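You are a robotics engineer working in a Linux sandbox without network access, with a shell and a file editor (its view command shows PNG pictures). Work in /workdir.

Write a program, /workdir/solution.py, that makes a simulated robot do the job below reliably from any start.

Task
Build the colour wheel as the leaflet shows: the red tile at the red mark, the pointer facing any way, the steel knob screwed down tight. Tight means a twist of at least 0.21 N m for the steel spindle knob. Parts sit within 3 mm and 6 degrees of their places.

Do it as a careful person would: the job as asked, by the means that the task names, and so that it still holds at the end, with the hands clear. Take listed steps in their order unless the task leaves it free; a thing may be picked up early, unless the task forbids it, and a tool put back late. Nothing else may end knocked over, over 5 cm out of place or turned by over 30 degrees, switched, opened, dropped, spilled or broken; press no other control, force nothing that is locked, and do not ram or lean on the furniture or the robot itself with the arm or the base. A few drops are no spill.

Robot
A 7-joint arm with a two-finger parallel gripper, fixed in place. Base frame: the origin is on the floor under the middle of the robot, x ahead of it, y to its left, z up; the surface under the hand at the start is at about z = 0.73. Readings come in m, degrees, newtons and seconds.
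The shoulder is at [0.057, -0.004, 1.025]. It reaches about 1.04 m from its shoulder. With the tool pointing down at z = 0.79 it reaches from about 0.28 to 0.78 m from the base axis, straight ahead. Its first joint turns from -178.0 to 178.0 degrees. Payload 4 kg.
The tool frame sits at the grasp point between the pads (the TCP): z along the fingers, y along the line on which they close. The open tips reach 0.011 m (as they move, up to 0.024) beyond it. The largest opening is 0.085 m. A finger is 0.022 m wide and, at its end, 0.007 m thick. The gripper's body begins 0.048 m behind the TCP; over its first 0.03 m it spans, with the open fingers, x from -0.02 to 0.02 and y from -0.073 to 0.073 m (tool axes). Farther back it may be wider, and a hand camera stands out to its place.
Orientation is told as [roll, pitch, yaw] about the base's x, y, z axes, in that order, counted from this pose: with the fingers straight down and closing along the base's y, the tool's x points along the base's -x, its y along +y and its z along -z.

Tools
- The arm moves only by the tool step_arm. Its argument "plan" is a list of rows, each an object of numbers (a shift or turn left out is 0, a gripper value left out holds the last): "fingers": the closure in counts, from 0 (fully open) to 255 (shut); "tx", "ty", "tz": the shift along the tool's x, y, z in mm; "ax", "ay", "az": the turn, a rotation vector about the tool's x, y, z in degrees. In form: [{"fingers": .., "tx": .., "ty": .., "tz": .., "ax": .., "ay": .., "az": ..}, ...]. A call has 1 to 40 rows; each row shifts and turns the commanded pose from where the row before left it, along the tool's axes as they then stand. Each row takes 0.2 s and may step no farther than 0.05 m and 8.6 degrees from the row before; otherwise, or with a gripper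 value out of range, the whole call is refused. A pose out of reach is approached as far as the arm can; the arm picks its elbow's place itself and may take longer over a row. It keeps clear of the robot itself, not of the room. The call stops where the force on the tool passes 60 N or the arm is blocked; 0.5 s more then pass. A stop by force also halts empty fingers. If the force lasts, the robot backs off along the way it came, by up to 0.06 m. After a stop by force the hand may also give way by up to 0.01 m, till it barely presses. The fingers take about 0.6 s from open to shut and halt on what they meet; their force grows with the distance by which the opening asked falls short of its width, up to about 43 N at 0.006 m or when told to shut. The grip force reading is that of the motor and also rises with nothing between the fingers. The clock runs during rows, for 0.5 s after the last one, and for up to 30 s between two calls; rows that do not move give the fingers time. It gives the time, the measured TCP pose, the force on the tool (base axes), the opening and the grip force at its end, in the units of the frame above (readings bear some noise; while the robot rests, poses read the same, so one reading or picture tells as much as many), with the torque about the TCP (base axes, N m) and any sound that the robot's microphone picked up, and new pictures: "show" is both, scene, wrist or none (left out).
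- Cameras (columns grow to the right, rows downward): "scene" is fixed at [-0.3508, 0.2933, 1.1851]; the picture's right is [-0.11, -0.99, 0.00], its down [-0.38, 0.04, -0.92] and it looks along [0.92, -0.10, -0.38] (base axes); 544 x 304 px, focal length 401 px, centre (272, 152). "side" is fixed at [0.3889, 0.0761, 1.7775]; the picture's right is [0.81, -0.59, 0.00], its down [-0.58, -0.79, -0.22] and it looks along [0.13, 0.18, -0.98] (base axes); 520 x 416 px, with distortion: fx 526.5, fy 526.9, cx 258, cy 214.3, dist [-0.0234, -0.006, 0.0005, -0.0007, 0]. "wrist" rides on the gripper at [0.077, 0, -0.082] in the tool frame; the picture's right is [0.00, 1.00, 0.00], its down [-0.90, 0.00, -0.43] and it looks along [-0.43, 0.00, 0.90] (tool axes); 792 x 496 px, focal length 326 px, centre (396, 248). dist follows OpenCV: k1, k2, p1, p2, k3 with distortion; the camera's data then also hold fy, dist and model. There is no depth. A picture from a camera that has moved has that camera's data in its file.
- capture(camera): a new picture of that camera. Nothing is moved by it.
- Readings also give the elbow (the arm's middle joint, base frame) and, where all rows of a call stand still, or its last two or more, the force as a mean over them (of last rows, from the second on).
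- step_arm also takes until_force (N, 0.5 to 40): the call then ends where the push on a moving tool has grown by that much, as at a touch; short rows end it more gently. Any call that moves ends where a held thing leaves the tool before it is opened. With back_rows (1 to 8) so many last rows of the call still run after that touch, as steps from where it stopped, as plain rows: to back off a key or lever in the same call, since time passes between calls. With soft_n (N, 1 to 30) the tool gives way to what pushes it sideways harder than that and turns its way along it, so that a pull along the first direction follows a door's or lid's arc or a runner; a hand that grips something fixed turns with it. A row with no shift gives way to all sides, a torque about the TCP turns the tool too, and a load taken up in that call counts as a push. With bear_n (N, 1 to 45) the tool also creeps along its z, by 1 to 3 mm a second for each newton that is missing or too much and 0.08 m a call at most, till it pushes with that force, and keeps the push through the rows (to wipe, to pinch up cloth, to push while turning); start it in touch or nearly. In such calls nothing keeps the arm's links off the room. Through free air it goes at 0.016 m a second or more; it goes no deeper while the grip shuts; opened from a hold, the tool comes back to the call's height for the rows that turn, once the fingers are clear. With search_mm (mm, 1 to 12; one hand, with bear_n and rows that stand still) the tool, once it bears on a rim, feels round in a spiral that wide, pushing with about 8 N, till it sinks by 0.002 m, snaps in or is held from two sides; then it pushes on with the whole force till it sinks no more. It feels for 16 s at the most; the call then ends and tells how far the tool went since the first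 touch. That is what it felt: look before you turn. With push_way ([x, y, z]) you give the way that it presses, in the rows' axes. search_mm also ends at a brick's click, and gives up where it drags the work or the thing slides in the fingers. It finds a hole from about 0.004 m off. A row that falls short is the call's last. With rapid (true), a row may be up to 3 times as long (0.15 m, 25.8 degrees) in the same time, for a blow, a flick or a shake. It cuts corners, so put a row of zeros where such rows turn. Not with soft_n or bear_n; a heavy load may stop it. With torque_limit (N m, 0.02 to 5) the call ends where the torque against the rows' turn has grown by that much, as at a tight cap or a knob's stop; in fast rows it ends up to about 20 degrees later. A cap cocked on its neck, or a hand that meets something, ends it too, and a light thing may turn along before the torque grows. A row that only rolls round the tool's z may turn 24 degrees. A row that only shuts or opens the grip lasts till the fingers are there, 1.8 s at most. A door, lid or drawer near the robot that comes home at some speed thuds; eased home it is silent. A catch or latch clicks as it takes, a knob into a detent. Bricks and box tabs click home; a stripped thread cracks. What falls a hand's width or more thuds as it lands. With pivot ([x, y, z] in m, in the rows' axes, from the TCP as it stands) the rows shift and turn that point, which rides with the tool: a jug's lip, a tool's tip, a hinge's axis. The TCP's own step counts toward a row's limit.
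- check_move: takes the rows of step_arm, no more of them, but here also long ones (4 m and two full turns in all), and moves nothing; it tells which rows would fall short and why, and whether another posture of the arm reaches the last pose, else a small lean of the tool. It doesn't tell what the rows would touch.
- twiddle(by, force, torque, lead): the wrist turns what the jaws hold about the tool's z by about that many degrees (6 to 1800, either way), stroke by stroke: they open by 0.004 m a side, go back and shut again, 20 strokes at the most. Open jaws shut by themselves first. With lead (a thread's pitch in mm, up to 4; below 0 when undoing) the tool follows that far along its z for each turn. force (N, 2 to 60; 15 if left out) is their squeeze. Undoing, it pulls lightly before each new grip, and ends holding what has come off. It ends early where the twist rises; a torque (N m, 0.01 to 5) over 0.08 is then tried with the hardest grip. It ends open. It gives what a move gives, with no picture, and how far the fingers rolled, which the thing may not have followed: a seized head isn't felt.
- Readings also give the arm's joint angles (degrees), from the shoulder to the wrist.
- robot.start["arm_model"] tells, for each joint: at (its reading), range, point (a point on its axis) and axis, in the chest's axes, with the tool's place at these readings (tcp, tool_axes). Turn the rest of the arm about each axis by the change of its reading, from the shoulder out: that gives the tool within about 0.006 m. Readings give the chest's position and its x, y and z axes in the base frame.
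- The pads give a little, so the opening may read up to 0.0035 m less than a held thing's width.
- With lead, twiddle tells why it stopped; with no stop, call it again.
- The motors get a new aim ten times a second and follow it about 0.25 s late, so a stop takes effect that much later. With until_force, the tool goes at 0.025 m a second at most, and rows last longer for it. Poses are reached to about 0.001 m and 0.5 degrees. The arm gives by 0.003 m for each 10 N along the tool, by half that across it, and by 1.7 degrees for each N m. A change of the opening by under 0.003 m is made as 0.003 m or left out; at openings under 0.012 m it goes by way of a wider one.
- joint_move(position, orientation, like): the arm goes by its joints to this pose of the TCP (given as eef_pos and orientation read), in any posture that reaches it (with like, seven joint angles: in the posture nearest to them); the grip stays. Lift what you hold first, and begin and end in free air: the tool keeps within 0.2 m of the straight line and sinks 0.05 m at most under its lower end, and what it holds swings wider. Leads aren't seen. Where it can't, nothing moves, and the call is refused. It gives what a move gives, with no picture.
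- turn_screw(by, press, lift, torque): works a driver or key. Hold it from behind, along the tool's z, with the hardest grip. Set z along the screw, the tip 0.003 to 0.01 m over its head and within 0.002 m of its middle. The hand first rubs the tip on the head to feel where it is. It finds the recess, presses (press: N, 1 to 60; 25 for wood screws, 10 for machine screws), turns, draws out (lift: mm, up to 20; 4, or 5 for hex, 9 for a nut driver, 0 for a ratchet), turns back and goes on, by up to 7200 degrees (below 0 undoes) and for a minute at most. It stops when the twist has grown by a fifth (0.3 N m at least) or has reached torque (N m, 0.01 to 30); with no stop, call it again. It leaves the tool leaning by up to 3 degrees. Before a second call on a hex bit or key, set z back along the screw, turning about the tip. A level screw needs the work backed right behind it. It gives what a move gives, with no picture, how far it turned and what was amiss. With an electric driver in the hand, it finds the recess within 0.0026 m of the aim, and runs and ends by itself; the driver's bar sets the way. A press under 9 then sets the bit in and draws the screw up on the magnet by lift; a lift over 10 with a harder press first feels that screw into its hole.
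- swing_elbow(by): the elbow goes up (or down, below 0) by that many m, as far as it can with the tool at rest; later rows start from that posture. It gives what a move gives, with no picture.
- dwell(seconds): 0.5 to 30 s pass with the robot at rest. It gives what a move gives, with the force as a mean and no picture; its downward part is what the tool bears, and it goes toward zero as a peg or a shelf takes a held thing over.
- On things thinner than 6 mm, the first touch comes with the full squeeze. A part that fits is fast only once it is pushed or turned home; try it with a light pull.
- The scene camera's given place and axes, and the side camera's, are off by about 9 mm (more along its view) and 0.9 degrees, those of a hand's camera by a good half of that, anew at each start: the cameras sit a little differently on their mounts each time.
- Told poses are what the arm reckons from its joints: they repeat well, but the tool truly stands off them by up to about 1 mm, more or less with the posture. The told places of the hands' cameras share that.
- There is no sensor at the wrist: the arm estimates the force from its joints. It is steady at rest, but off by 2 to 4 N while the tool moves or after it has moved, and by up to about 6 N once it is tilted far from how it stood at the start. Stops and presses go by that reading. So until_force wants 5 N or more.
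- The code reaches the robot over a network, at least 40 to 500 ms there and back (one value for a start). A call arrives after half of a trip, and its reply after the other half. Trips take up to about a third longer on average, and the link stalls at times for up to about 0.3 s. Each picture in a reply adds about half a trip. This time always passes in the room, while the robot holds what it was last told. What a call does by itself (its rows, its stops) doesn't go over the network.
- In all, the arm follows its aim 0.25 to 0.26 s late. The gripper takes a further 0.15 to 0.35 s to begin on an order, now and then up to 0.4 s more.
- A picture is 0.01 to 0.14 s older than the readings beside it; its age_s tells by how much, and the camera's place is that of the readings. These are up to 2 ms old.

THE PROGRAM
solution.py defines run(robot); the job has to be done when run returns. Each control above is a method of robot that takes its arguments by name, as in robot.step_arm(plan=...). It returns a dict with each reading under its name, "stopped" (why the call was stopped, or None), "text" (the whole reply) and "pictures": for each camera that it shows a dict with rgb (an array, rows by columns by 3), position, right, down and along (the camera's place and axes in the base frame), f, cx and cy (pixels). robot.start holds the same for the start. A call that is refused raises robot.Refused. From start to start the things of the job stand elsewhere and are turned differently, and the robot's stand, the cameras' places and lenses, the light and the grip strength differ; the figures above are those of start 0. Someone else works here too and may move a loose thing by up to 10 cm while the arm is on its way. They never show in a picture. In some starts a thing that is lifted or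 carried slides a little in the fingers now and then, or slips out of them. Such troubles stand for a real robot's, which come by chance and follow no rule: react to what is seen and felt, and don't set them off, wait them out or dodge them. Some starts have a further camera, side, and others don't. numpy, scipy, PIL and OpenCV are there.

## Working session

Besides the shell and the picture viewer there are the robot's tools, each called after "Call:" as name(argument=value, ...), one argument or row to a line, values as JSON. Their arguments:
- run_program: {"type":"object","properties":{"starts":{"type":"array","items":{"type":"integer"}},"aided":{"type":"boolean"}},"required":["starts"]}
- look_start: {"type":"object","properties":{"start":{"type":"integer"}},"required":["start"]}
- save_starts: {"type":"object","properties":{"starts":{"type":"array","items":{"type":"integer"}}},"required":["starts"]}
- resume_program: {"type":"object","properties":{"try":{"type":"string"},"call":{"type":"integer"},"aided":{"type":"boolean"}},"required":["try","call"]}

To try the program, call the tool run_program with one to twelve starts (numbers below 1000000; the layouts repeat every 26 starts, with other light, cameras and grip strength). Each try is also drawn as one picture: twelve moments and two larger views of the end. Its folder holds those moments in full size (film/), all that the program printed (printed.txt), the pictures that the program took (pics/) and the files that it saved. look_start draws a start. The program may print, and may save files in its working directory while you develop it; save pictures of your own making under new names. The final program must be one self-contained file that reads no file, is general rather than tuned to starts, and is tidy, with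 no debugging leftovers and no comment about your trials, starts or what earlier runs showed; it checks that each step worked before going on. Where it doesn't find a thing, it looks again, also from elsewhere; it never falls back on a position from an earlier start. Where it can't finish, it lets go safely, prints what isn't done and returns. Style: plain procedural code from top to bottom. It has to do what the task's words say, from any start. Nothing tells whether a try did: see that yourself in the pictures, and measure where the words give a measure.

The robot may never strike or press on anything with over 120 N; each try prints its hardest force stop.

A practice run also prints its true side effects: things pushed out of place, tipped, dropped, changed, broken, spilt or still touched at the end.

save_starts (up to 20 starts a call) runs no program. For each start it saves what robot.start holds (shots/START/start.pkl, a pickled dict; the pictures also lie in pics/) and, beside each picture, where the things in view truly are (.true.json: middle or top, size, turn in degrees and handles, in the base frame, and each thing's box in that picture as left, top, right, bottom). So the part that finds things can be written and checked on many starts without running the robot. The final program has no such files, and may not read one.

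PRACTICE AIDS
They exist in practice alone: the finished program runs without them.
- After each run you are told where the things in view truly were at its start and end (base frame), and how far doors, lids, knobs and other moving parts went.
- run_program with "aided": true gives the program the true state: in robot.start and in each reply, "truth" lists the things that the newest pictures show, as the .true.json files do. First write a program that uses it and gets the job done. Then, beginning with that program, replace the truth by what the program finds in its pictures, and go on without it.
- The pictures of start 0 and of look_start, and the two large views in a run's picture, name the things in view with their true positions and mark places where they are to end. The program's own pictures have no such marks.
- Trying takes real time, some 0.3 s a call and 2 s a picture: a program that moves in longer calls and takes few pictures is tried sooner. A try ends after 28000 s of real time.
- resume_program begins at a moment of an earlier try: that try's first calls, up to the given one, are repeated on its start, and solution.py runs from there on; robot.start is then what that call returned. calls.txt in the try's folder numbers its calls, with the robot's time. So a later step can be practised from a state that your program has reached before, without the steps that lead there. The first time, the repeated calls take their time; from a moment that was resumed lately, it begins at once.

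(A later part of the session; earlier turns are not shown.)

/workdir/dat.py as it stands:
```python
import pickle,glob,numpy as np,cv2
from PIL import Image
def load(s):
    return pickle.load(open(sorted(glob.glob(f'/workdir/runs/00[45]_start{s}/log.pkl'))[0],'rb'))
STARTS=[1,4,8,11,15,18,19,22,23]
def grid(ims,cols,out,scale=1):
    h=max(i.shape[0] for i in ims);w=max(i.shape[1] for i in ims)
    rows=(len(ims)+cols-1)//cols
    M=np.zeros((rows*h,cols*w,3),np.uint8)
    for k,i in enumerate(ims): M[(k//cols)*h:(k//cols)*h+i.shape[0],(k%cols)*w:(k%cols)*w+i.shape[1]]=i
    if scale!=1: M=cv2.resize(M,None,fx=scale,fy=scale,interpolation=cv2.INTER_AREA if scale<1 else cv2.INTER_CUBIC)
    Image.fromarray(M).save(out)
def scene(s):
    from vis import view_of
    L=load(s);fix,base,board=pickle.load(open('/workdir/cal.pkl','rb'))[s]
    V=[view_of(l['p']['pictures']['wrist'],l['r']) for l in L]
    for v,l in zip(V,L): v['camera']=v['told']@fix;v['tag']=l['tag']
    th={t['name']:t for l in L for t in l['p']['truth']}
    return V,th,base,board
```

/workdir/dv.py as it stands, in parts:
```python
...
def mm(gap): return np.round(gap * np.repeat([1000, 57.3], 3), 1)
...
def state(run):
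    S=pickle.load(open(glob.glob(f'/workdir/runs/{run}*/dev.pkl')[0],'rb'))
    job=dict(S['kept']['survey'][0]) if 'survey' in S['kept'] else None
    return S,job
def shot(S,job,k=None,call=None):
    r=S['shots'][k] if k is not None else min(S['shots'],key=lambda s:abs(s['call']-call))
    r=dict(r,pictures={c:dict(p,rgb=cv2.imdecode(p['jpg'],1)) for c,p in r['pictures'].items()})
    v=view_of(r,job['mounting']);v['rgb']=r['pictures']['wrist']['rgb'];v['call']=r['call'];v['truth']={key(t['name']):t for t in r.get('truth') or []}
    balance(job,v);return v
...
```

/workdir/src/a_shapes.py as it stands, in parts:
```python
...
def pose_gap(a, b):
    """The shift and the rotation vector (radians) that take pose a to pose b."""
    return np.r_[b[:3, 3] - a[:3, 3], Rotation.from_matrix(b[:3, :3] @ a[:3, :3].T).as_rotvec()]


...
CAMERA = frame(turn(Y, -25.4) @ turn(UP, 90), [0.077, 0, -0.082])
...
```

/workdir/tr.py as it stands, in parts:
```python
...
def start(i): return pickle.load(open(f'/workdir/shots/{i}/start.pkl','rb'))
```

Call:
run_program(
  starts=[0,4,8,9,19,23],
  aided=true,
)

```text
start 0: the program ran to its end; ended at 2322 s after 654 calls; force stops 0; side effects: none; picture: runs/008_start0/film.png
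truly, at the start (base frame, m): red wheel tile middle [0.45, 0.549, 0.747], turned -149.0 degrees; orange wheel tile middle [0.718, 0.237, 0.747], turned -138.0 degrees; yellow wheel tile middle [0.349, 0.344, 0.747], turned -16.0 degrees; green wheel tile middle [0.657, 0.002, 0.747], turned 64.0 degrees; teal wheel tile middle [0.778, 0.177, 0.747], turned 42.0 degrees; blue wheel tile middle [0.223, 0.393, 0.744], turned -70.0 degrees; purple wheel tile middle [0.728, 0.067, 0.747], turned -83.0 degrees; pink wheel tile middle [0.491, 0.463, 0.747], turned -138.0 degrees; black tone disc middle [0.329, 0.445, 0.745], turned 133.0 degrees; grey tone disc middle [0.631, 0.129, 0.745], turned -44.0 degrees; white tone disc middle [0.354, 0.252, 0.745], turned 134.0 degrees; brass spacer middle [0.505, 0.028, 0.738], turned -45.0 degrees; wooden pointer middle [0.44, 0.185, 0.75], turned -45.0 degrees; steel spindle knob middle [0.538, 0.081, 0.747], turned -48.0 degrees; colour wheel board middle [0.53, 0.276, 0.738], turned -45.0 degrees; colour wheel base middle [0.552, 0.297, 0.786], turned -45.0 degrees
truly, at the end (base frame, m): red wheel tile middle [0.6, 0.345, 0.763], turned -45.0 degrees; orange wheel tile middle [0.62, 0.297, 0.763], turned -90.0 degrees; yellow wheel tile middle [0.6, 0.249, 0.763], turned -136.0 degrees; green wheel tile middle [0.552, 0.229, 0.763], turned 180.0 degrees; teal wheel tile middle [0.503, 0.249, 0.763], turned 135.0 degrees; blue wheel tile middle [0.484, 0.297, 0.763], turned 91.0 degrees; purple wheel tile middle [0.503, 0.345, 0.763], turned 45.0 degrees; pink wheel tile middle [0.552, 0.365, 0.763], turned 0.0 degrees; black tone disc middle [0.552, 0.297, 0.761], turned 136.0 degrees; grey tone disc middle [0.552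, 0.297, 0.773], turned -110.0 degrees; white tone disc middle [0.552, 0.297, 0.785], turned -24.0 degrees; brass spacer middle [0.505, 0.028, 0.738], turned -45.0 degrees; wooden pointer middle [0.44, 0.185, 0.75], turned -45.0 degrees; steel spindle knob middle [0.538, 0.081, 0.747], turned -48.0 degrees; colour wheel leaflet middle [0.722, 0.541, 0.863], turned -37.0 degrees; colour wheel base middle [0.552, 0.297, 0.786], turned -45.0 degrees
The purple part has slipped out of the fingers.
Not done: spacer, pointer, knob

start 4: the program ran to its end; ended at 1832 s after 465 calls; force stops 0; side effects: none; picture: runs/008_start4/film.png
truly, at the start (base frame, m): red wheel tile middle [0.556, 0.519, 0.747], turned 148.0 degrees; orange wheel tile middle [0.806, 0.184, 0.747], turned 0.0 degrees; yellow wheel tile middle [0.499, 0.337, 0.747], turned -15.0 degrees; green wheel tile middle [0.757, -0.029, 0.747], turned 86.0 degrees; teal wheel tile middle [0.937, 0.162, 0.747], turned 9.0 degrees; blue wheel tile middle [0.33, 0.348, 0.747], turned 34.0 degrees; purple wheel tile middle [0.81, 0.067, 0.747], turned 49.0 degrees; pink wheel tile middle [0.557, 0.422, 0.747], turned -38.0 degrees; black tone disc middle [0.418, 0.43, 0.745], turned 120.0 degrees; grey tone disc middle [0.749, 0.128, 0.745], turned -45.0 degrees; white tone disc middle [0.471, 0.221, 0.745], turned 84.0 degrees; brass spacer middle [0.628, 0.026, 0.747], turned -166.0 degrees; wooden pointer middle [0.546, 0.15, 0.75], turned -45.0 degrees; steel spindle knob middle [0.653, 0.059, 0.747], turned 40.0 degrees
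truly, at the end (base frame, m): red wheel tile middle [0.705, 0.31, 0.763], turned -45.0 degrees; orange wheel tile middle [0.726, 0.262, 0.763], turned -90.0 degrees; yellow wheel tile middle [0.706, 0.214, 0.763], turned -135.0 degrees; green wheel tile middle [0.658, 0.194, 0.763], turned 180.0 degrees; teal wheel tile middle [0.61, 0.214, 0.763], turned 135.0 degrees; blue wheel tile middle [0.59, 0.262, 0.763], turned 90.0 degrees; purple wheel tile middle [0.61, 0.31, 0.763], turned 45.0 degrees; pink wheel tile middle [0.658, 0.33, 0.763], turned 0.0 degrees; black tone disc middle [0.658, 0.262, 0.761], turned 119.0 degrees; grey tone disc middle [0.657, 0.262, 0.773], turned -123.0 degrees; white tone disc middle [0.658, 0.262, 0.785], turned -63.0 degrees; brass spacer middle [0.658, 0.262, 0.799], turned 167.0 degrees; wooden pointer middle [0.658, 0.262, 0.811], turned 45.0 degrees; steel spindle knob middle [0.658, 0.262, 0.824], turned 21.0 degrees; colour wheel base middle [0.658, 0.262, 0.786], turned -45.0 degrees; colour wheel board middle [0.636, 0.241, 0.738], turned -45.0 degrees

start 8: the program ran to its end; ended at 739 s after 205 calls; force stops 0; side effects: none; picture: runs/008_start8/film.png
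truly, at the start (base frame, m): red wheel tile middle [0.417, 0.511, 0.747], turned -76.0 degrees; orange wheel tile middle [0.742, 0.261, 0.747], turned 162.0 degrees; yellow wheel tile middle [0.417, 0.389, 0.747], turned 47.0 degrees; green wheel tile middle [0.612, -0.036, 0.747], turned 171.0 degrees; teal wheel tile middle [0.85, 0.175, 0.745], turned -175.0 degrees; blue wheel tile middle [0.257, 0.405, 0.747], turned 36.0 degrees; purple wheel tile middle [0.728, 0.081, 0.747], turned -64.0 degrees; pink wheel tile middle [0.491, 0.463, 0.747], turned -138.0 degrees; black tone disc middle [0.357, 0.449, 0.745], turned -45.0 degrees; grey tone disc middle [0.412, 0.144, 0.743], turned 35.0 degrees; white tone disc middle [0.379, 0.325, 0.745], turned 19.0 degrees; brass spacer middle [0.679, 0.145, 0.747], turned -116.0 degrees; wooden pointer middle [0.44, 0.185, 0.75], turned -45.0 degrees; steel spindle knob middle [0.499, 0.052, 0.74], turned 171.0 degrees; colour wheel base middle [0.551, 0.297, 0.786], turned -45.0 degrees; colour wheel board middle [0.53, 0.276, 0.738], turned -45.0 degrees
truly, at the end (base frame, m): red wheel tile middle [0.6, 0.345, 0.763], turned -45.0 degrees; orange wheel tile middle [0.619, 0.297, 0.763], turned -90.0 degrees; yellow wheel tile middle [0.6, 0.249, 0.763], turned -135.0 degrees; green wheel tile middle [0.552, 0.23, 0.763], turned 180.0 degrees; teal wheel tile middle [0.85, 0.175, 0.745], turned -175.0 degrees; blue wheel tile middle [0.257, 0.405, 0.747], turned 36.0 degrees; purple wheel tile middle [0.728, 0.081, 0.747], turned -64.0 degrees; pink wheel tile middle [0.491, 0.463, 0.747], turned -138.0 degrees; black tone disc middle [0.357, 0.449, 0.745], turned -45.0 degrees; grey tone disc middle [0.412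, 0.144, 0.743], turned 35.0 degrees; white tone disc middle [0.379, 0.325, 0.745], turned 19.0 degrees; brass spacer middle [0.679, 0.145, 0.747], turned -116.0 degrees; wooden pointer middle [0.44, 0.185, 0.75], turned -45.0 degrees; steel spindle knob middle [0.499, 0.052, 0.74], turned 171.0 degrees; leaf cloth middle [0.952, 0.087, 0.751], its own corners [[0.873, 0.025, 0.74], [0.921, 0.102, 0.731], [1.017, 0.241, 0.74], [1.03, 0.009, 0.732]], 28% lying open; candle tin lid middle [0.898, 0.276, 0.737], turned -45.0 degrees
Not done: teal, blue, purple, pink, black, grey, white, spacer, pointer, knob

start 9: the program ran to its end; ended at 1628 s after 437 calls; force stops 0; side effects: none; picture: runs/008_start9/film.png
truly, at the start (base frame, m): red wheel tile middle [0.476, 0.521, 0.747], turned 47.0 degrees; orange wheel tile middle [0.742, 0.19, 0.747], turned -51.0 degrees; yellow wheel tile middle [0.452, 0.354, 0.747], turned 47.0 degrees; green wheel tile middle [0.622, -0.039, 0.747], turned -175.0 degrees; teal wheel tile middle [0.85, 0.14, 0.747], turned -164.0 degrees; blue wheel tile middle [0.282, 0.33, 0.747], turned -122.0 degrees; purple wheel tile middle [0.689, 0.029, 0.747], turned -142.0 degrees; pink wheel tile middle [0.538, 0.485, 0.747], turned 57.0 degrees; black tone disc middle [0.34, 0.431, 0.744], turned 149.0 degrees; grey tone disc middle [0.65, 0.125, 0.745], turned 119.0 degrees; white tone disc middle [0.376, 0.217, 0.745], turned 107.0 degrees; brass spacer middle [0.786, 0.239, 0.747], turned -110.0 degrees; wooden pointer middle [0.475, 0.15, 0.75], turned -45.0 degrees; steel spindle knob middle [0.55, 0.05, 0.747], turned 9.0 degrees; colour wheel base middle [0.587, 0.262, 0.786], turned -45.0 degrees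; colour wheel board middle [0.566, 0.241, 0.738], turned -45.0 degrees
truly, at the end (base frame, m): red wheel tile middle [0.635, 0.31, 0.763], turned -45.0 degrees; orange wheel tile middle [0.654, 0.263, 0.763], turned -90.0 degrees; yellow wheel tile middle [0.634, 0.214, 0.763], turned -135.0 degrees; green wheel tile middle [0.586, 0.195, 0.763], turned -180.0 degrees; teal wheel tile middle [0.539, 0.215, 0.763], turned 135.0 degrees; blue wheel tile middle [0.519, 0.262, 0.763], turned 90.0 degrees; purple wheel tile middle [0.539, 0.31, 0.763], turned 45.0 degrees; pink wheel tile middle [0.586, 0.33, 0.763], turned 0.0 degrees; black tone disc middle [0.586, 0.263, 0.761], turned 150.0 degrees; grey tone disc middle [0.586, 0.263, 0.773], turned 88.0 degrees; white tone disc middle [0.587, 0.262, 0.785], turned -138.0 degrees; brass spacer middle [0.586, 0.262, 0.799], turned 163.0 degrees; wooden pointer middle [0.586, 0.263, 0.811], turned 45.0 degrees; steel spindle knob middle [0.587, 0.262, 0.824], turned 27.0 degrees; colour wheel base middle [0.587, 0.262, 0.786], turned -45.0 degrees; colour wheel board middle [0.566, 0.241, 0.738], turned -45.0 degrees

start 19: the program ran to its end; ended at 13 s after 7 calls; force stops 0; side effects: none; picture: runs/008_start19/film.png
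truly, at the start (base frame, m): red wheel tile middle [0.406, 0.577, 0.745], turned 171.0 degrees; orange wheel tile middle [0.826, 0.318, 0.747], turned 54.0 degrees; yellow wheel tile middle [0.488, 0.46, 0.747], turned 47.0 degrees; green wheel tile middle [0.679, 0.139, 0.747], turned 10.0 degrees; teal wheel tile middle [0.884, 0.242, 0.747], turned 158.0 degrees; blue wheel tile middle [0.353, 0.446, 0.747], turned -133.0 degrees; purple wheel tile middle [0.774, 0.174, 0.747], turned 49.0 degrees; pink wheel tile middle [0.562, 0.557, 0.747], turned -152.0 degrees; black tone disc middle [0.39, 0.365, 0.745], turned -151.0 degrees; grey tone disc middle [0.735, 0.256, 0.745], turned 144.0 degrees; white tone disc middle [0.305, 0.388, 0.741], turned -173.0 degrees; brass spacer middle [0.726, 0.039, 0.738], turned -135.0 degrees; wooden pointer middle [0.51, 0.256, 0.75], turned -45.0 degrees; steel spindle knob middle [0.612, 0.18, 0.747], turned -112.0 degrees
truly, at the end (base frame, m): red wheel tile middle [0.406, 0.577, 0.745], turned 171.0 degrees; orange wheel tile middle [0.826, 0.318, 0.747], turned 54.0 degrees; yellow wheel tile middle [0.488, 0.46, 0.747], turned 47.0 degrees; green wheel tile middle [0.679, 0.139, 0.747], turned 10.0 degrees; teal wheel tile middle [0.884, 0.242, 0.747], turned 158.0 degrees; blue wheel tile middle [0.353, 0.446, 0.747], turned -133.0 degrees; purple wheel tile middle [0.774, 0.174, 0.747], turned 49.0 degrees; pink wheel tile middle [0.562, 0.557, 0.747], turned -152.0 degrees; black tone disc middle [0.39, 0.365, 0.745], turned -151.0 degrees; grey tone disc middle [0.735, 0.256, 0.745], turned 144.0 degrees; white tone disc middle [0.305, 0.388, 0.741], turned -173.0 degrees; brass spacer middle [0.726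, 0.039, 0.738], turned -135.0 degrees; wooden pointer middle [0.51, 0.256, 0.75], turned -45.0 degrees; steel spindle knob middle [0.612, 0.18, 0.747], turned -112.0 degrees; colour wheel board middle [0.601, 0.347, 0.738], turned -45.0 degrees; colour wheel base middle [0.622, 0.368, 0.786], turned -45.0 degrees
CRASH

start 23: the program ran to its end; ended at 908 s after 262 calls; force stops 0; side effects: none; picture: runs/008_start23/film.png
truly, at the start (base frame, m): red wheel tile middle [0.454, 0.569, 0.747], turned 164.0 degrees; orange wheel tile middle [0.718, 0.237, 0.747], turned -138.0 degrees; yellow wheel tile middle [0.401, 0.363, 0.747], turned 138.0 degrees; green wheel tile middle [0.701, 0.022, 0.745], turned -53.0 degrees; teal wheel tile middle [0.817, 0.149, 0.747], turned 171.0 degrees; blue wheel tile middle [0.278, 0.399, 0.747], turned 46.0 degrees; purple wheel tile middle [0.719, 0.108, 0.747], turned -63.0 degrees; pink wheel tile middle [0.491, 0.463, 0.747], turned -138.0 degrees; black tone disc middle [0.346, 0.495, 0.745], turned -18.0 degrees; grey tone disc middle [0.643, 0.163, 0.745], turned -45.0 degrees; white tone disc middle [0.571, 0.12, 0.745], turned 21.0 degrees; brass spacer middle [0.835, 0.241, 0.738], turned 137.0 degrees; wooden pointer middle [0.44, 0.185, 0.75], turned -45.0 degrees; steel spindle knob middle [0.507, 0.047, 0.742], turned -79.0 degrees
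truly, at the end (base frame, m): red wheel tile middle [0.6, 0.345, 0.763], turned -45.0 degrees; orange wheel tile middle [0.619, 0.297, 0.763], turned -90.0 degrees; yellow wheel tile middle [0.401, 0.363, 0.747], turned 138.0 degrees; green wheel tile middle [0.701, 0.022, 0.745], turned -53.0 degrees; teal wheel tile middle [0.817, 0.149, 0.747], turned 171.0 degrees; blue wheel tile middle [0.278, 0.399, 0.747], turned 46.0 degrees; purple wheel tile middle [0.719, 0.108, 0.747], turned -63.0 degrees; pink wheel tile middle [0.491, 0.463, 0.747], turned -138.0 degrees; black tone disc middle [0.346, 0.495, 0.745], turned -18.0 degrees; grey tone disc middle [0.643, 0.163, 0.745], turned -45.0 degrees; white tone disc middle [0.571, 0.12, 0.745], turned 21.0 degrees; brass spacer middle [0.835, 0.241, 0.738], turned 137.0 degrees; wooden pointer middle [0.44, 0.185, 0.75], turned -45.0 degrees; steel spindle knob middle [0.507, 0.047, 0.742], turned -79.0 degrees; folded yellow t-shirt middle [0.372, 0.733, 0.761], turned -44.0 degrees; colour wheel leaflet middle [0.725, 0.561, 0.863], turned -44.0 degrees
Not done: yellow, green, teal, blue, purple, pink, black, grey, white, spacer, pointer, knob
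```

```bash
cd /workdir; cat > lg.sh <<'E'
#!/bin/bash
for d in runs/$1*; do echo "== $d"; grep -v '^2' $d/dev.log | cut -c3-${2:-200} | awk '{k=$0; sub(/^\[[0-9]+\] */,"",k); if(k!=p) print; p=k}' | head -${3:-45}; done
E
chmod +x lg.sh; ./lg.sh 008 230 40
```

```text
== runs/008_start0
[31] survey white 0.49 err [623.4 -35.4  20.9] tilt 24/0
[31] survey spacer 0.48 err [314.3 348.3  24.7] tilt 90/90
[50]  hold red 0.76 [-0.3 -0.1 -0.  -0.  -0.  -0. ] 0.84 [ 0.5 -0.2 -0.6 -0.  -0.8 -0. ] true ([0.9, 0.3, 0.3], 0)
[107]  hold yellow 0.44 [ 0.8  0.4  0.   0.   0.  -0. ] 0.8 [ 0.9  0.1 -1.1  0.   3.7 -0. ] true ([0.0, -0.8, 0.1], 4)
[181]   rebase None [-3.2  1.8  2.3  0.1  0.3  0.1] [-0.9, -0.4, 1.1]
[192]  hold blue 0.61 [-0.1  0.1  0.   0.  -0.   0. ] 0.82 [-0.6  0.2  0.6 -0.  -1.1  0.1] true ([-0.7, 0.7, 1.3], 1)
[222]    text step_arm heard: thud | stopped in row 6: the held thing left the tool; the commanded pose is now the measured one
[258] DONE purple 2 [-0.2 -0.1 -0.1]
[262]   rebase None [-2.4  3.9 -1.  -0.3  0.  -0.2] [-1.3, -0.6, 0.7]
[263]   rebase None [-2.9  4.  -1.2 -0.1  0.1 -0. ] [-1.2, -0.8, 1.9]
[317]  locate black 0.64 err [ 0.2 -0.2 -0.6] tilt 0/0
[322]   rebase None [-1.2  4.3  0.5  0.   0.2 -0.2] [-0.7, -0.4, -0.4]
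[323]  locate grey 0.47 err [ 0.6 -0.2 -0.3] tilt 0/0
[332]  locate grey 0.7 err [ 0.4 -0.4 -0.3] tilt 0/0
[335]  pre grey 0.4 [-0.1  0.2 -0.  -0.   0.   0. ]
[339]   rebase None [-0.3  3.7 -2.  -0.2  0.1  0.2] [-1.1, 0.7, -0.4]
[340]   rebase None [-0.7  4.9 -1.7  0.1  0.2  0.4] [-1.4, 0.4, -0.3]
[341]  locate grey 0.54 err [ 0.6 -0.1 -0.3] tilt 0/0
[344]  pre grey 0.5 [-0.   0.1 -0.   0.   0.   0. ]
[363]  locate grey 0.37 err [ 98.9 104.6   7. ] tilt 34/0
[370]   rebase None [-2.3  3.7  0.2 -0.1 -0.   0.1] [-0.6, 0.0, -0.2]
[371]   rebase None [-2.8  4.6  0.3 -0.1 -0.   0.2] [-2.1, 0.1, -1.0]
[372]  locate grey 0.42 err [ 0.2 -0.7 -0.9] tilt 0/0
[381]  locate grey 0.65 err [ 0.3 -0.8 -0.7] tilt 0/0
[381] DONE grey 2 [ 0.  -0.3 -0.1]
[386]  locate white 0.5 err [ 648.2 -218.    -4.7] tilt 43/0
[391]  locate white 0.51 err [ 647.3 -217.4   -3.6] tilt 41/0
[391]  no grasp white
[397]  locate white 0.57 err [ 646.8 -217.7   -3.1] tilt 42/0
[397]  no grasp white
[403]  locate white 0.53 err [ 647.3 -217.2   -3.6] tilt 41/0
[403]  no grasp white
[409]  locate white 0.54 err [ 646.7 -217.2   -3.2] tilt 42/0
[409]  no grasp white
[415]  locate white 0.59 err [ 647.7 -217.4   -3.5] tilt 40/0
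[415]  no grasp white
[421]  locate white 0.64 err [ 646.9 -217.6   -3.2] tilt 41/0
[421]  no grasp white
[427]  locate white 0.58 err [ 647.2 -217.2   -3.5] tilt 41/0
[427]  no grasp white
== runs/008_start19
[7] Traceback (most recent call last):
File "solution.py", line 1235, in run
  _run(_Robot(robot))
  ~~~~^^^^^^^^^^^^^^^
File "solution.py", line 1178, in run
  view = find_base(job)
File "solution.py", line 744, in find_base
  if posture(arm, pose) is not None and not jump(job, pose):
                                            ~~~~^^^^^^^^^^^
File "solution.py", line 675, in jump
  return take_note(job, job['robot'].joint_move(position=goal[:3, 3].tolist(), orientation=orientation.tolist(),
                        ~~~~~~~~~~~~~~~~~~~~~~~^^^^^^^^^^^^^^^^^^^^^^^^^^^^^^^^^^^^^^^^^^^^^^^^^^^^^^^^^^^^^^^^^
                                                like=posture(job['arm'], goal).tolist()))
                                                ^^^^^^^^^^^^^^^^^^^^^^^^^^^^^^^^^^^^^^^^
File "solution.py", line 1219, in call
  r = getattr(s.r, name)(**k)
         ~~~~~~~~~~~~^^
fused: it found no way there; nothing moved

[7] cpu 0 pictures 3
== runs/008_start23
[31] survey red 0.37 err [  3.8 -14.9  -0.2] tilt 0/0
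[31] survey orange 0 none
[31] survey yellow 0.47 err [ 55.9 320.4  -4.4] tilt 26/0
[31] survey pink 0.41 err [317.2  33.3  -5.7] tilt 14/0
[31] survey white 0 none
[31] survey spacer 0.43 err [-100.4  212.7   22.7] tilt 90/90
[31] survey knob 0.51 err [464.3  71.1  -2.5] tilt 39/44
[37]   neighbour yellow 0.5 err [ 79.2 469.8  31.5] tilt 24/0
[48]  hold red 0.69 [ 1.8 -0.1  0.   0.  -0.  -0. ] 0.77 [ 1.2  0.1  0.7  0.1 -0.1 -0. ] true ([0.8, 0.1, 1.8], 1)
[86] survey orange 0.47 err [-0.6  0.1 -0.2] tilt 0/0
[119]  locate yellow 0.33 err [-58.3 264.6  -4.8] tilt 15/0
[123] survey yellow 0.36 err [-51.  259.1  -8.1] tilt 28/0
[128]  locate yellow 0.35 err [-123.   360.1   -9.2] tilt 0/0
[132] survey yellow 0.32 err [ 59.2 413.7  -7.1] tilt 25/0
[156] survey yellow 0.36 err [-50.3 259.3  -2.6] tilt 18/0
[161]  locate yellow 0.33 err [-121.   357.4    2.3] tilt 26/0
[165] survey yellow 0.26 err [ 66.7 407.5  -9.2] tilt 0/0
[189] survey yellow 0.3 err [ 34.9 395.5  29.9] tilt 11/0
[213] survey yellow 0.21 err [ 42.1 388.2  31. ] tilt 0/0
[237] survey yellow 0.24 err [  4.3 435.1  -1.4] tilt 17/0
[261] survey yellow 0.23 err [-84.2 299.2  29.2] tilt 0/0
[262] cpu 50 pictures 111
== runs/008_start4
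[31] survey blue 0.43 err [19.4 12.  -3.8] tilt 26/24
[194]  hold blue 0.77 [ 0.4  0.2  0.   0.  -0.   0. ] 0.87 [ 0.3  0.2  0.1 -0.  -0.9 -0. ] true ([0.2, 0.9, 0.3], 0)
[215]  pre purple 0.05 [ 0.1  0.  -0.  -0.   0.   0. ]
[250] DONE purple 2 [ 0.3 -0.3 -0.1]
[309]  locate black 0.69 err [ 0.5 -0.4  0. ] tilt 0/0
[318]  pre grey 0.6 [ 0.2 -0.   0.  -0.   0.  -0. ]
[337]  locate grey 0.6 err [ 0.4 -0.2 -0.1] tilt 0/0
[347]  pre white 0.34 [-0.3 -0.3 -0.  -0.   0.  -0. ]
[351]   rebase None [-2.8  3.9  1.1 -0.1  0.1  0.1] [-0.7, 0.0, -0.7]
[352]   rebase None [-2.5  4.6  1.7 -0.   0.2  0.3] [0.3, -0.7, -1.1]
[353]  locate white 0.69 err [ 0.1 -0.1 -0. ] tilt 0/0
[374] DONE white 2 [ 0.5 -0.3  0.1]
[453] twiddle None 890.0 [ 0.1 -0.3  5.8] [0.3, -0.5, 39.8] [-0.13, -0.03, -0.05]
[455] twiddle None 900.0 [ 0.1 -0.3 -0.5] [0.7, 0.0, 39.6] [0.04, 0.2, -0.01]
[457]    text twiddle stopped: the twist at the wrist rose to the torque asked for
[457] twiddle the twist at the wrist rose to the torque asked for 512.0 [ 0.  -0.1  1.9] [0.5, 0.4, 111.0] [0.0, -0.1, -0.01]
[465] cpu 109 pictures 107
== runs/008_start8
[123]    text step_arm out of reach, approached as far as the arm can: row 30 (row 30: joint 6 at its end (1 is at the shoulder); short by 0.004 m and 4.0 degrees)
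[123]   rebase None [ -4.2  -1.6 215.2  -1.3  -1.1  -3.6] [2.9, 0.2, 0.2]
[150]  no grasp teal
[175]   rebase None [-2.2  2.2  2.6  0.1 -0.1 -0.2] [1.2, -0.3, 0.3]
[176]   rebase None [-2.   2.3  4.9  0.2 -0.2 -0.3] [0.0, -0.3, 1.3]
[180]  no grasp teal
[205] cpu 65 pictures 58
== runs/008_start9
[180]   rebase None [-2.7  3.9 -0.4 -0.1 -0.5  0. ] [0.4, 0.4, -1.2]
[206]   rebase None [-2.2  1.1  3.2 -0.4 -0.  -0.1] [-0.3, 0.6, -0.9]
[276]  hold black 0.74 [-0.1 -0.1 -0.   0.   0.  -0. ] 0.82 [-0.  -0.1 -0.4  0.   1.1 -0. ] true ([0.4, 0.0, -0.9], 1)
[289]  locate black 0.64 err [ 0.1 -0.2 -0.7] tilt 0/0
[293]   rebase None [-0.6  4.1 -0.2 -0.1  0.1  0.2] [-0.6, 0.4, -2.7]
[294]   rebase None [-0.2  4.8  0.2 -0.3  0.1  0.2] [-1.0, 1.4, -0.9]
[295]  locate grey 0.64 err [ 0.   0.2 -0.6] tilt 0/0
[304]  hold grey 0.64 [ 0.2  0.2  0.   0.  -0.  -0. ] 0.74 [-0.4  0.   1.1 -0.  -0.1 -0. ] true ([-0.2, 0.3, 0.8], 0)
[317]  locate grey 0.63 err [-0.1 -0.1 -0.1] tilt 0/0
[322]   rebase None [-1.   4.7  1.3 -0.1  0.2  0.1] [-2.0, 0.6, 0.0]
[346]  locate white 0.67 err [-0.3 -0.2  0.3] tilt 0/0
[392]  hold pointer 0.66 [-0.2 -0.1 -0.   0.   0.  -0. ] 0.78 [ 0.5 -0.  -1.2 -0.  -0.   0.1] true ([0.1, 0.6, -1.2], 1)
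[410]   rebase None [-0.4  4.6 -0.1  0.1 -0.5  0.2] [0.3, -0.5, -1.7]
[411]  locate knob 0.65 err [ 0.1  0.  -0.6] tilt 0/0
[425] twiddle None 900.0 [ 0.3 -0.7  7.5] [0.7, -0.7, 59.3] [0.03, -0.08, 0.0]
[427] twiddle None 900.0 [ 0.7 -0.4  0.8] [0.9, -0.1, 59.2] [-0.1, -0.02, 0.06]
[429]    text twiddle stopped: the twist at the wrist rose to the torque asked for
[429] twiddle the twist at the wrist rose to the torque asked for 593.0 [ 1.  -0.2  1.1] [0.6, -0.6, 176.5] [-0.13, 0.09, 0.13]
[436]  locate knob 0.69 err [-0.6  0.8 -0.1] tilt 0/0
[437] cpu 99 pictures 98
```

```bash
cd /workdir; cat > t30.py <<'E'
from dv import *
run=sys.argv[1];S,job=state(run);ks=S['kept']['survey'][1]
V=[shot(S,job,k=k) for k in ks];print(job['tan'],mm(pose_gap(CAMERA,job['mounting'])),job['base'][:3,3],len(V))
grid([v['rgb'] for v in V][:15],3,'v/a.png',.6)
E
python t30.py 008_start23
```

```text
[253.676 224.719 174.056] [ 2.9 -1.  -1.9  0.2 -0.3 -0.3] [0.551 0.297 0.747] 14
```

View /workdir/v/a.png

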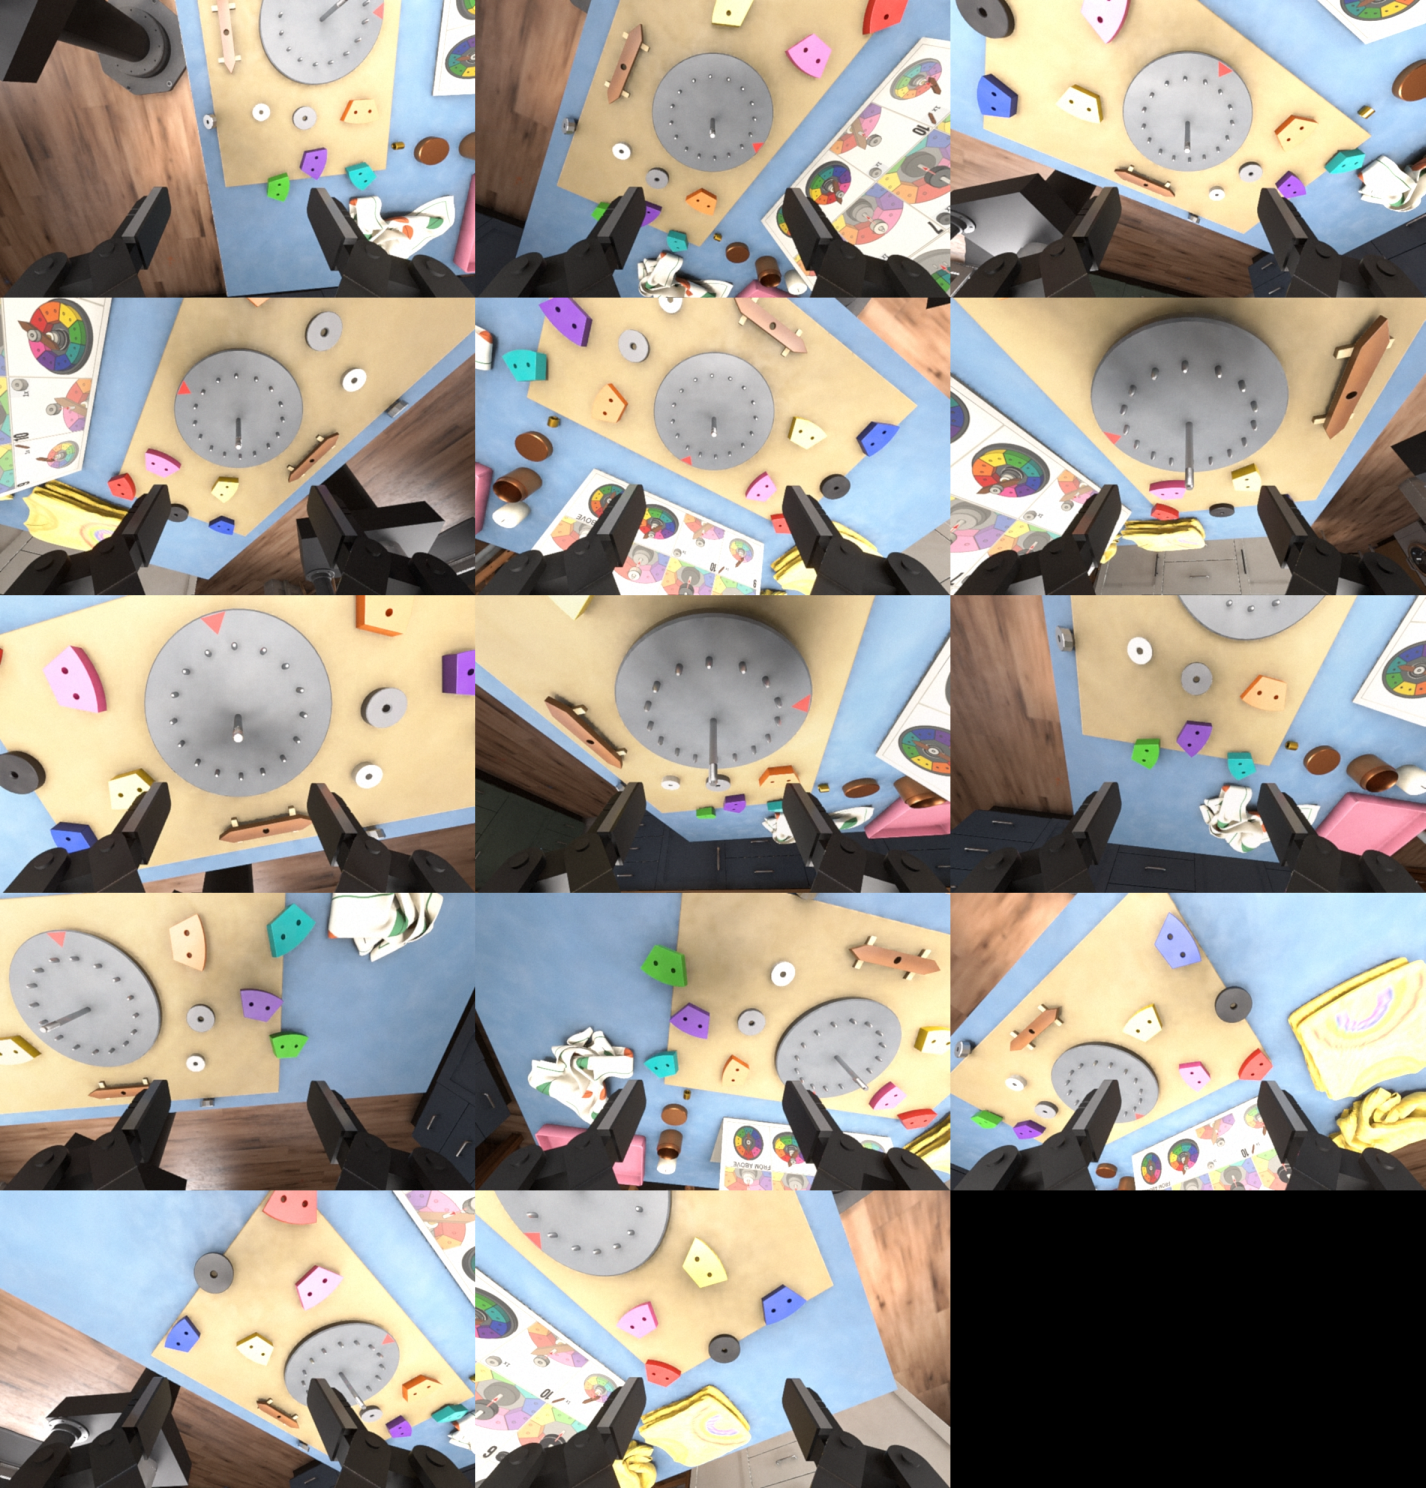

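```bash
cd /workdir; ls shots | tr '\n' ' '; ls shots/1 shots/1/pics; python t30.py 008_start0
```

```text
0 1 10 11 12 13 14 15 16 17 18 19 2 20 21 22 23 24 25 26 27 28 29 3 30 31 32 33 34 35 36 37 38 39 4 5 6 7 8 9 shots/1:
pics
start.pkl

shots/1/pics:
000_scene.json
000_scene.png
000_scene.true.json
000_side.json
000_side.png
000_side.true.json
000_wrist.json
000_wrist.png
000_wrist.true.json
[157.564 145.856 120.775] [ 1.1  5.2 -2.2  0.8 -0.4  0.2] [0.552 0.297 0.747] 14
```

Call:
save_starts(
  starts=[1000,1001,1002,1003,1004,1005,1006,1007,1008,1009,1010,1011,1012,1013,1014,1015,1016,1017,1018,1019],
)

```text
shots/1000: start.pkl, pics/000_scene.true.json, pics/000_wrist.true.json, pics/000_side.true.json
shots/1001: start.pkl, pics/000_scene.true.json, pics/000_wrist.true.json, pics/000_side.true.json
shots/1002: start.pkl, pics/000_scene.true.json, pics/000_wrist.true.json, pics/000_side.true.json
shots/1003: start.pkl, pics/000_scene.true.json, pics/000_wrist.true.json, pics/000_side.true.json
shots/1004: start.pkl, pics/000_scene.true.json, pics/000_wrist.true.json, pics/000_side.true.json
shots/1005: start.pkl, pics/000_scene.true.json, pics/000_wrist.true.json, pics/000_side.true.json
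shots/1006: start.pkl, pics/000_scene.true.json, pics/000_wrist.true.json, pics/000_side.true.json
shots/1007: start.pkl, pics/000_scene.true.json, pics/000_wrist.true.json, pics/000_side.true.json
shots/1008: start.pkl, pics/000_scene.true.json, pics/000_wrist.true.json, pics/000_side.true.json
shots/1009: start.pkl, pics/000_scene.true.json, pics/000_wrist.true.json, pics/000_side.true.json
shots/1010: start.pkl, pics/000_scene.true.json, pics/000_wrist.true.json, pics/000_side.true.json
shots/1011: start.pkl, pics/000_scene.true.json, pics/000_wrist.true.json, pics/000_side.true.json
shots/1012: start.pkl, pics/000_scene.true.json, pics/000_wrist.true.json, pics/000_side.true.json
shots/1013: start.pkl, pics/000_scene.true.json, pics/000_wrist.true.json, pics/000_side.true.json
shots/1014: start.pkl, pics/000_scene.true.json, pics/000_wrist.true.json, pics/000_side.true.json
shots/1015: start.pkl, pics/000_scene.true.json, pics/000_wrist.true.json, pics/000_side.true.json
shots/1016: start.pkl, pics/000_scene.true.json, pics/000_wrist.true.json, pics/000_side.true.json
shots/1017: start.pkl, pics/000_scene.true.json, pics/000_wrist.true.json, pics/000_side.true.json
shots/1018: start.pkl, pics/000_scene.true.json, pics/000_wrist.true.json, pics/000_side.true.json
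shots/1019: start.pkl, pics/000_scene.true.json, pics/000_wrist.true.json, pics/000_side.true.json
```

View /workdir/v/a.png

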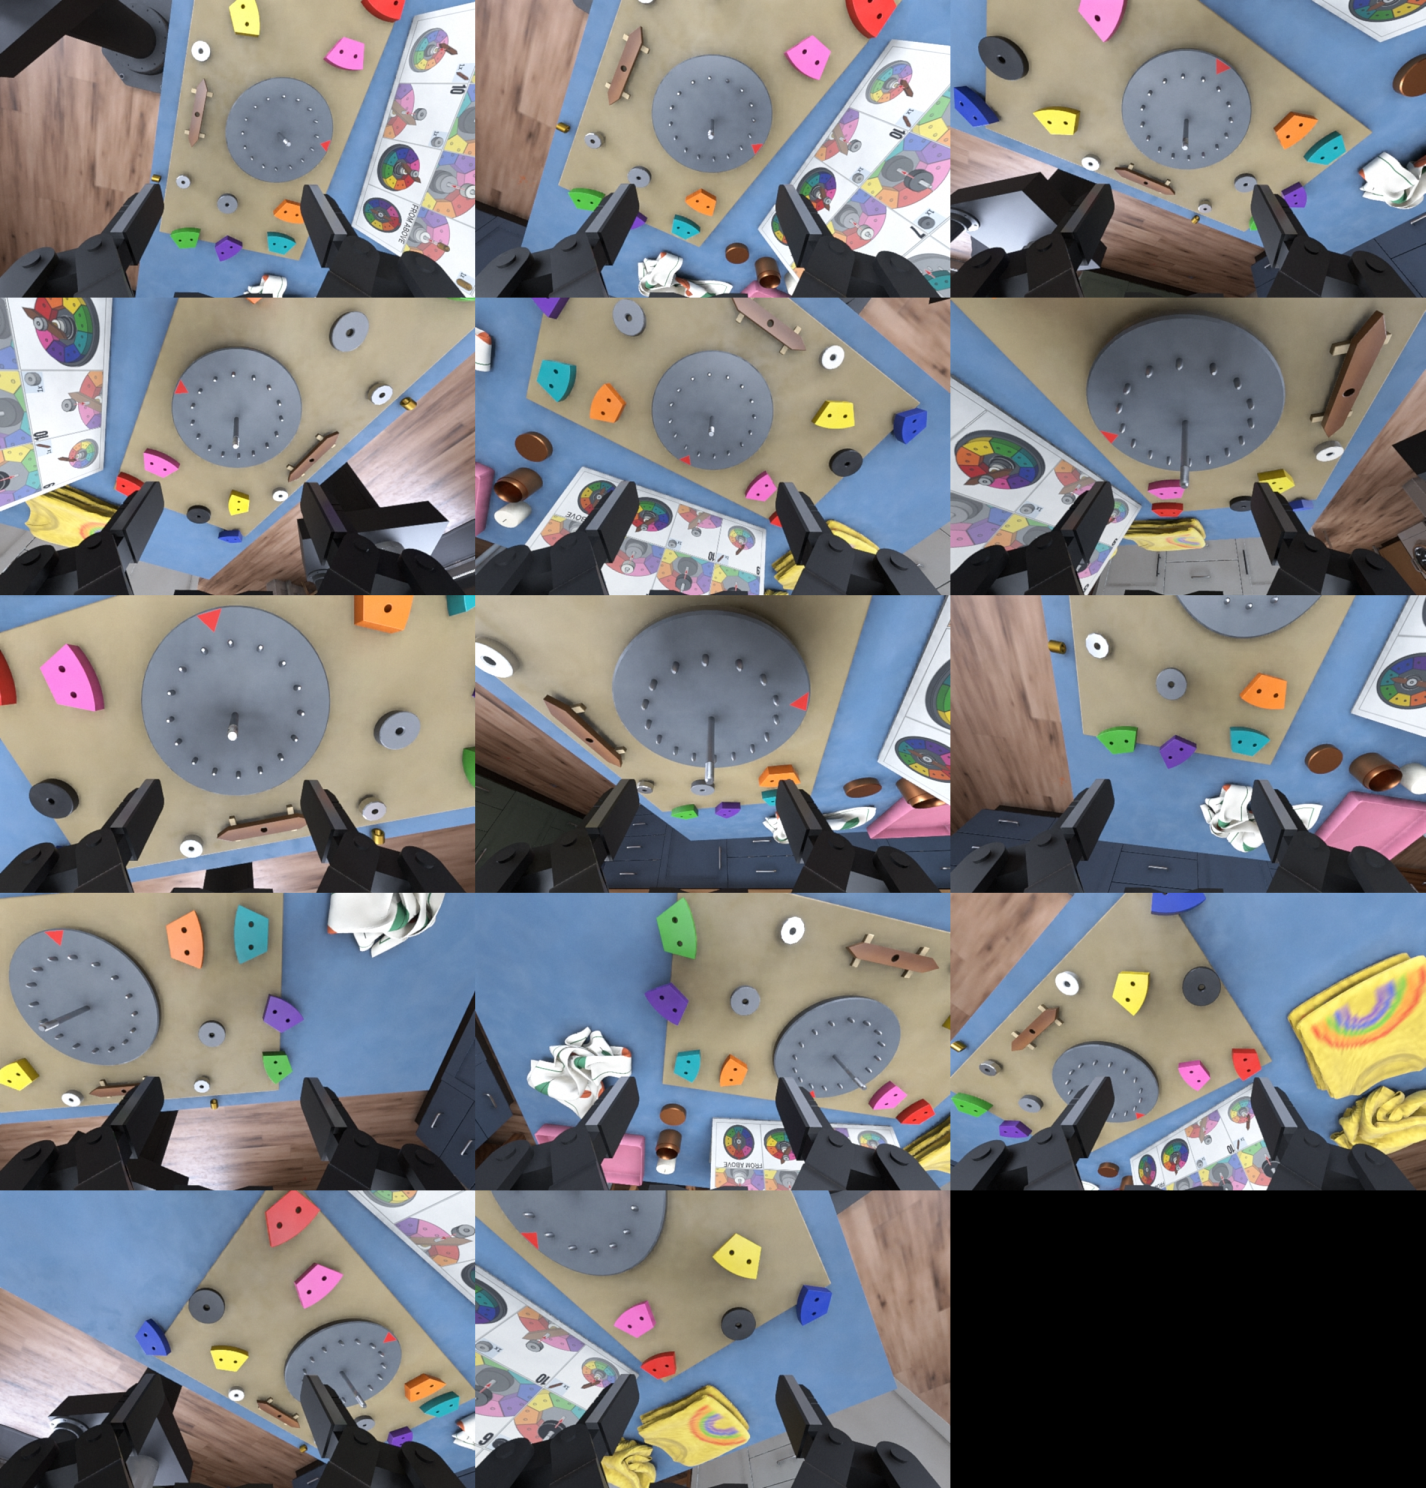

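```bash
cd /workdir; cat > t31.py <<'E'
import pickle,glob,numpy as np,cv2
from dat import grid
R=[]
for d in glob.glob('shots/*'):
    s=pickle.load(open(d+'/start.pkl','rb'));im=s['pictures']['wrist']['rgb'];h=cv2.cvtColor(im,cv2.COLOR_RGB2HSV)
    m=(h[...,0]>95)&(h[...,0]<115)&(h[...,1]>40)&(h[...,2]>70)
    R.append((int(np.median(im[m],0).sum()) if m.sum()>500 else 0,int(d.split('/')[1]),np.median(im[m],0),im))
R.sort(key=lambda r:r[0]);print([(r[1],r[0]) for r in R])
ims=[]
for r in R[:4]+R[-8:]:
    im=r[3].copy();cv2.putText(im,str(r[1]),(10,60),0,2,(255,0,0),4);ims.append(im)
grid(ims,4,'v/a.png',.45)
E
python t31.py
```

```text
[(27, 315), (35, 320), (1009, 349), (11, 359), (1010, 361), (10, 363), (22, 380), (34, 380), (0, 382), (16, 385), (1011, 391), (5, 393), (4, 394), (1008, 397), (21, 398), (9, 400), (20, 403), (38, 405), (8, 406), (14, 406), (28, 413), (3, 414), (2, 414), (36, 419), (1001, 422), (1005, 426), (1012, 427), (26, 428), (1004, 428), (25, 429), (32, 430), (6, 433), (33, 442), (1016, 445), (18, 449), (12, 449), (1002, 450), (15, 450), (1018, 451), (1003, 453), (24, 454), (1013, 455), (1006, 459), (7, 470), (1017, 473), (29, 476), (19, 478), (1015, 478), (1019, 481), (23, 486), (13, 488), (1, 489), (39, 496), (30, 496), (37, 502), (31, 504), (17, 511), (1014, 522), (1000, 524), (1007, 527)]
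```

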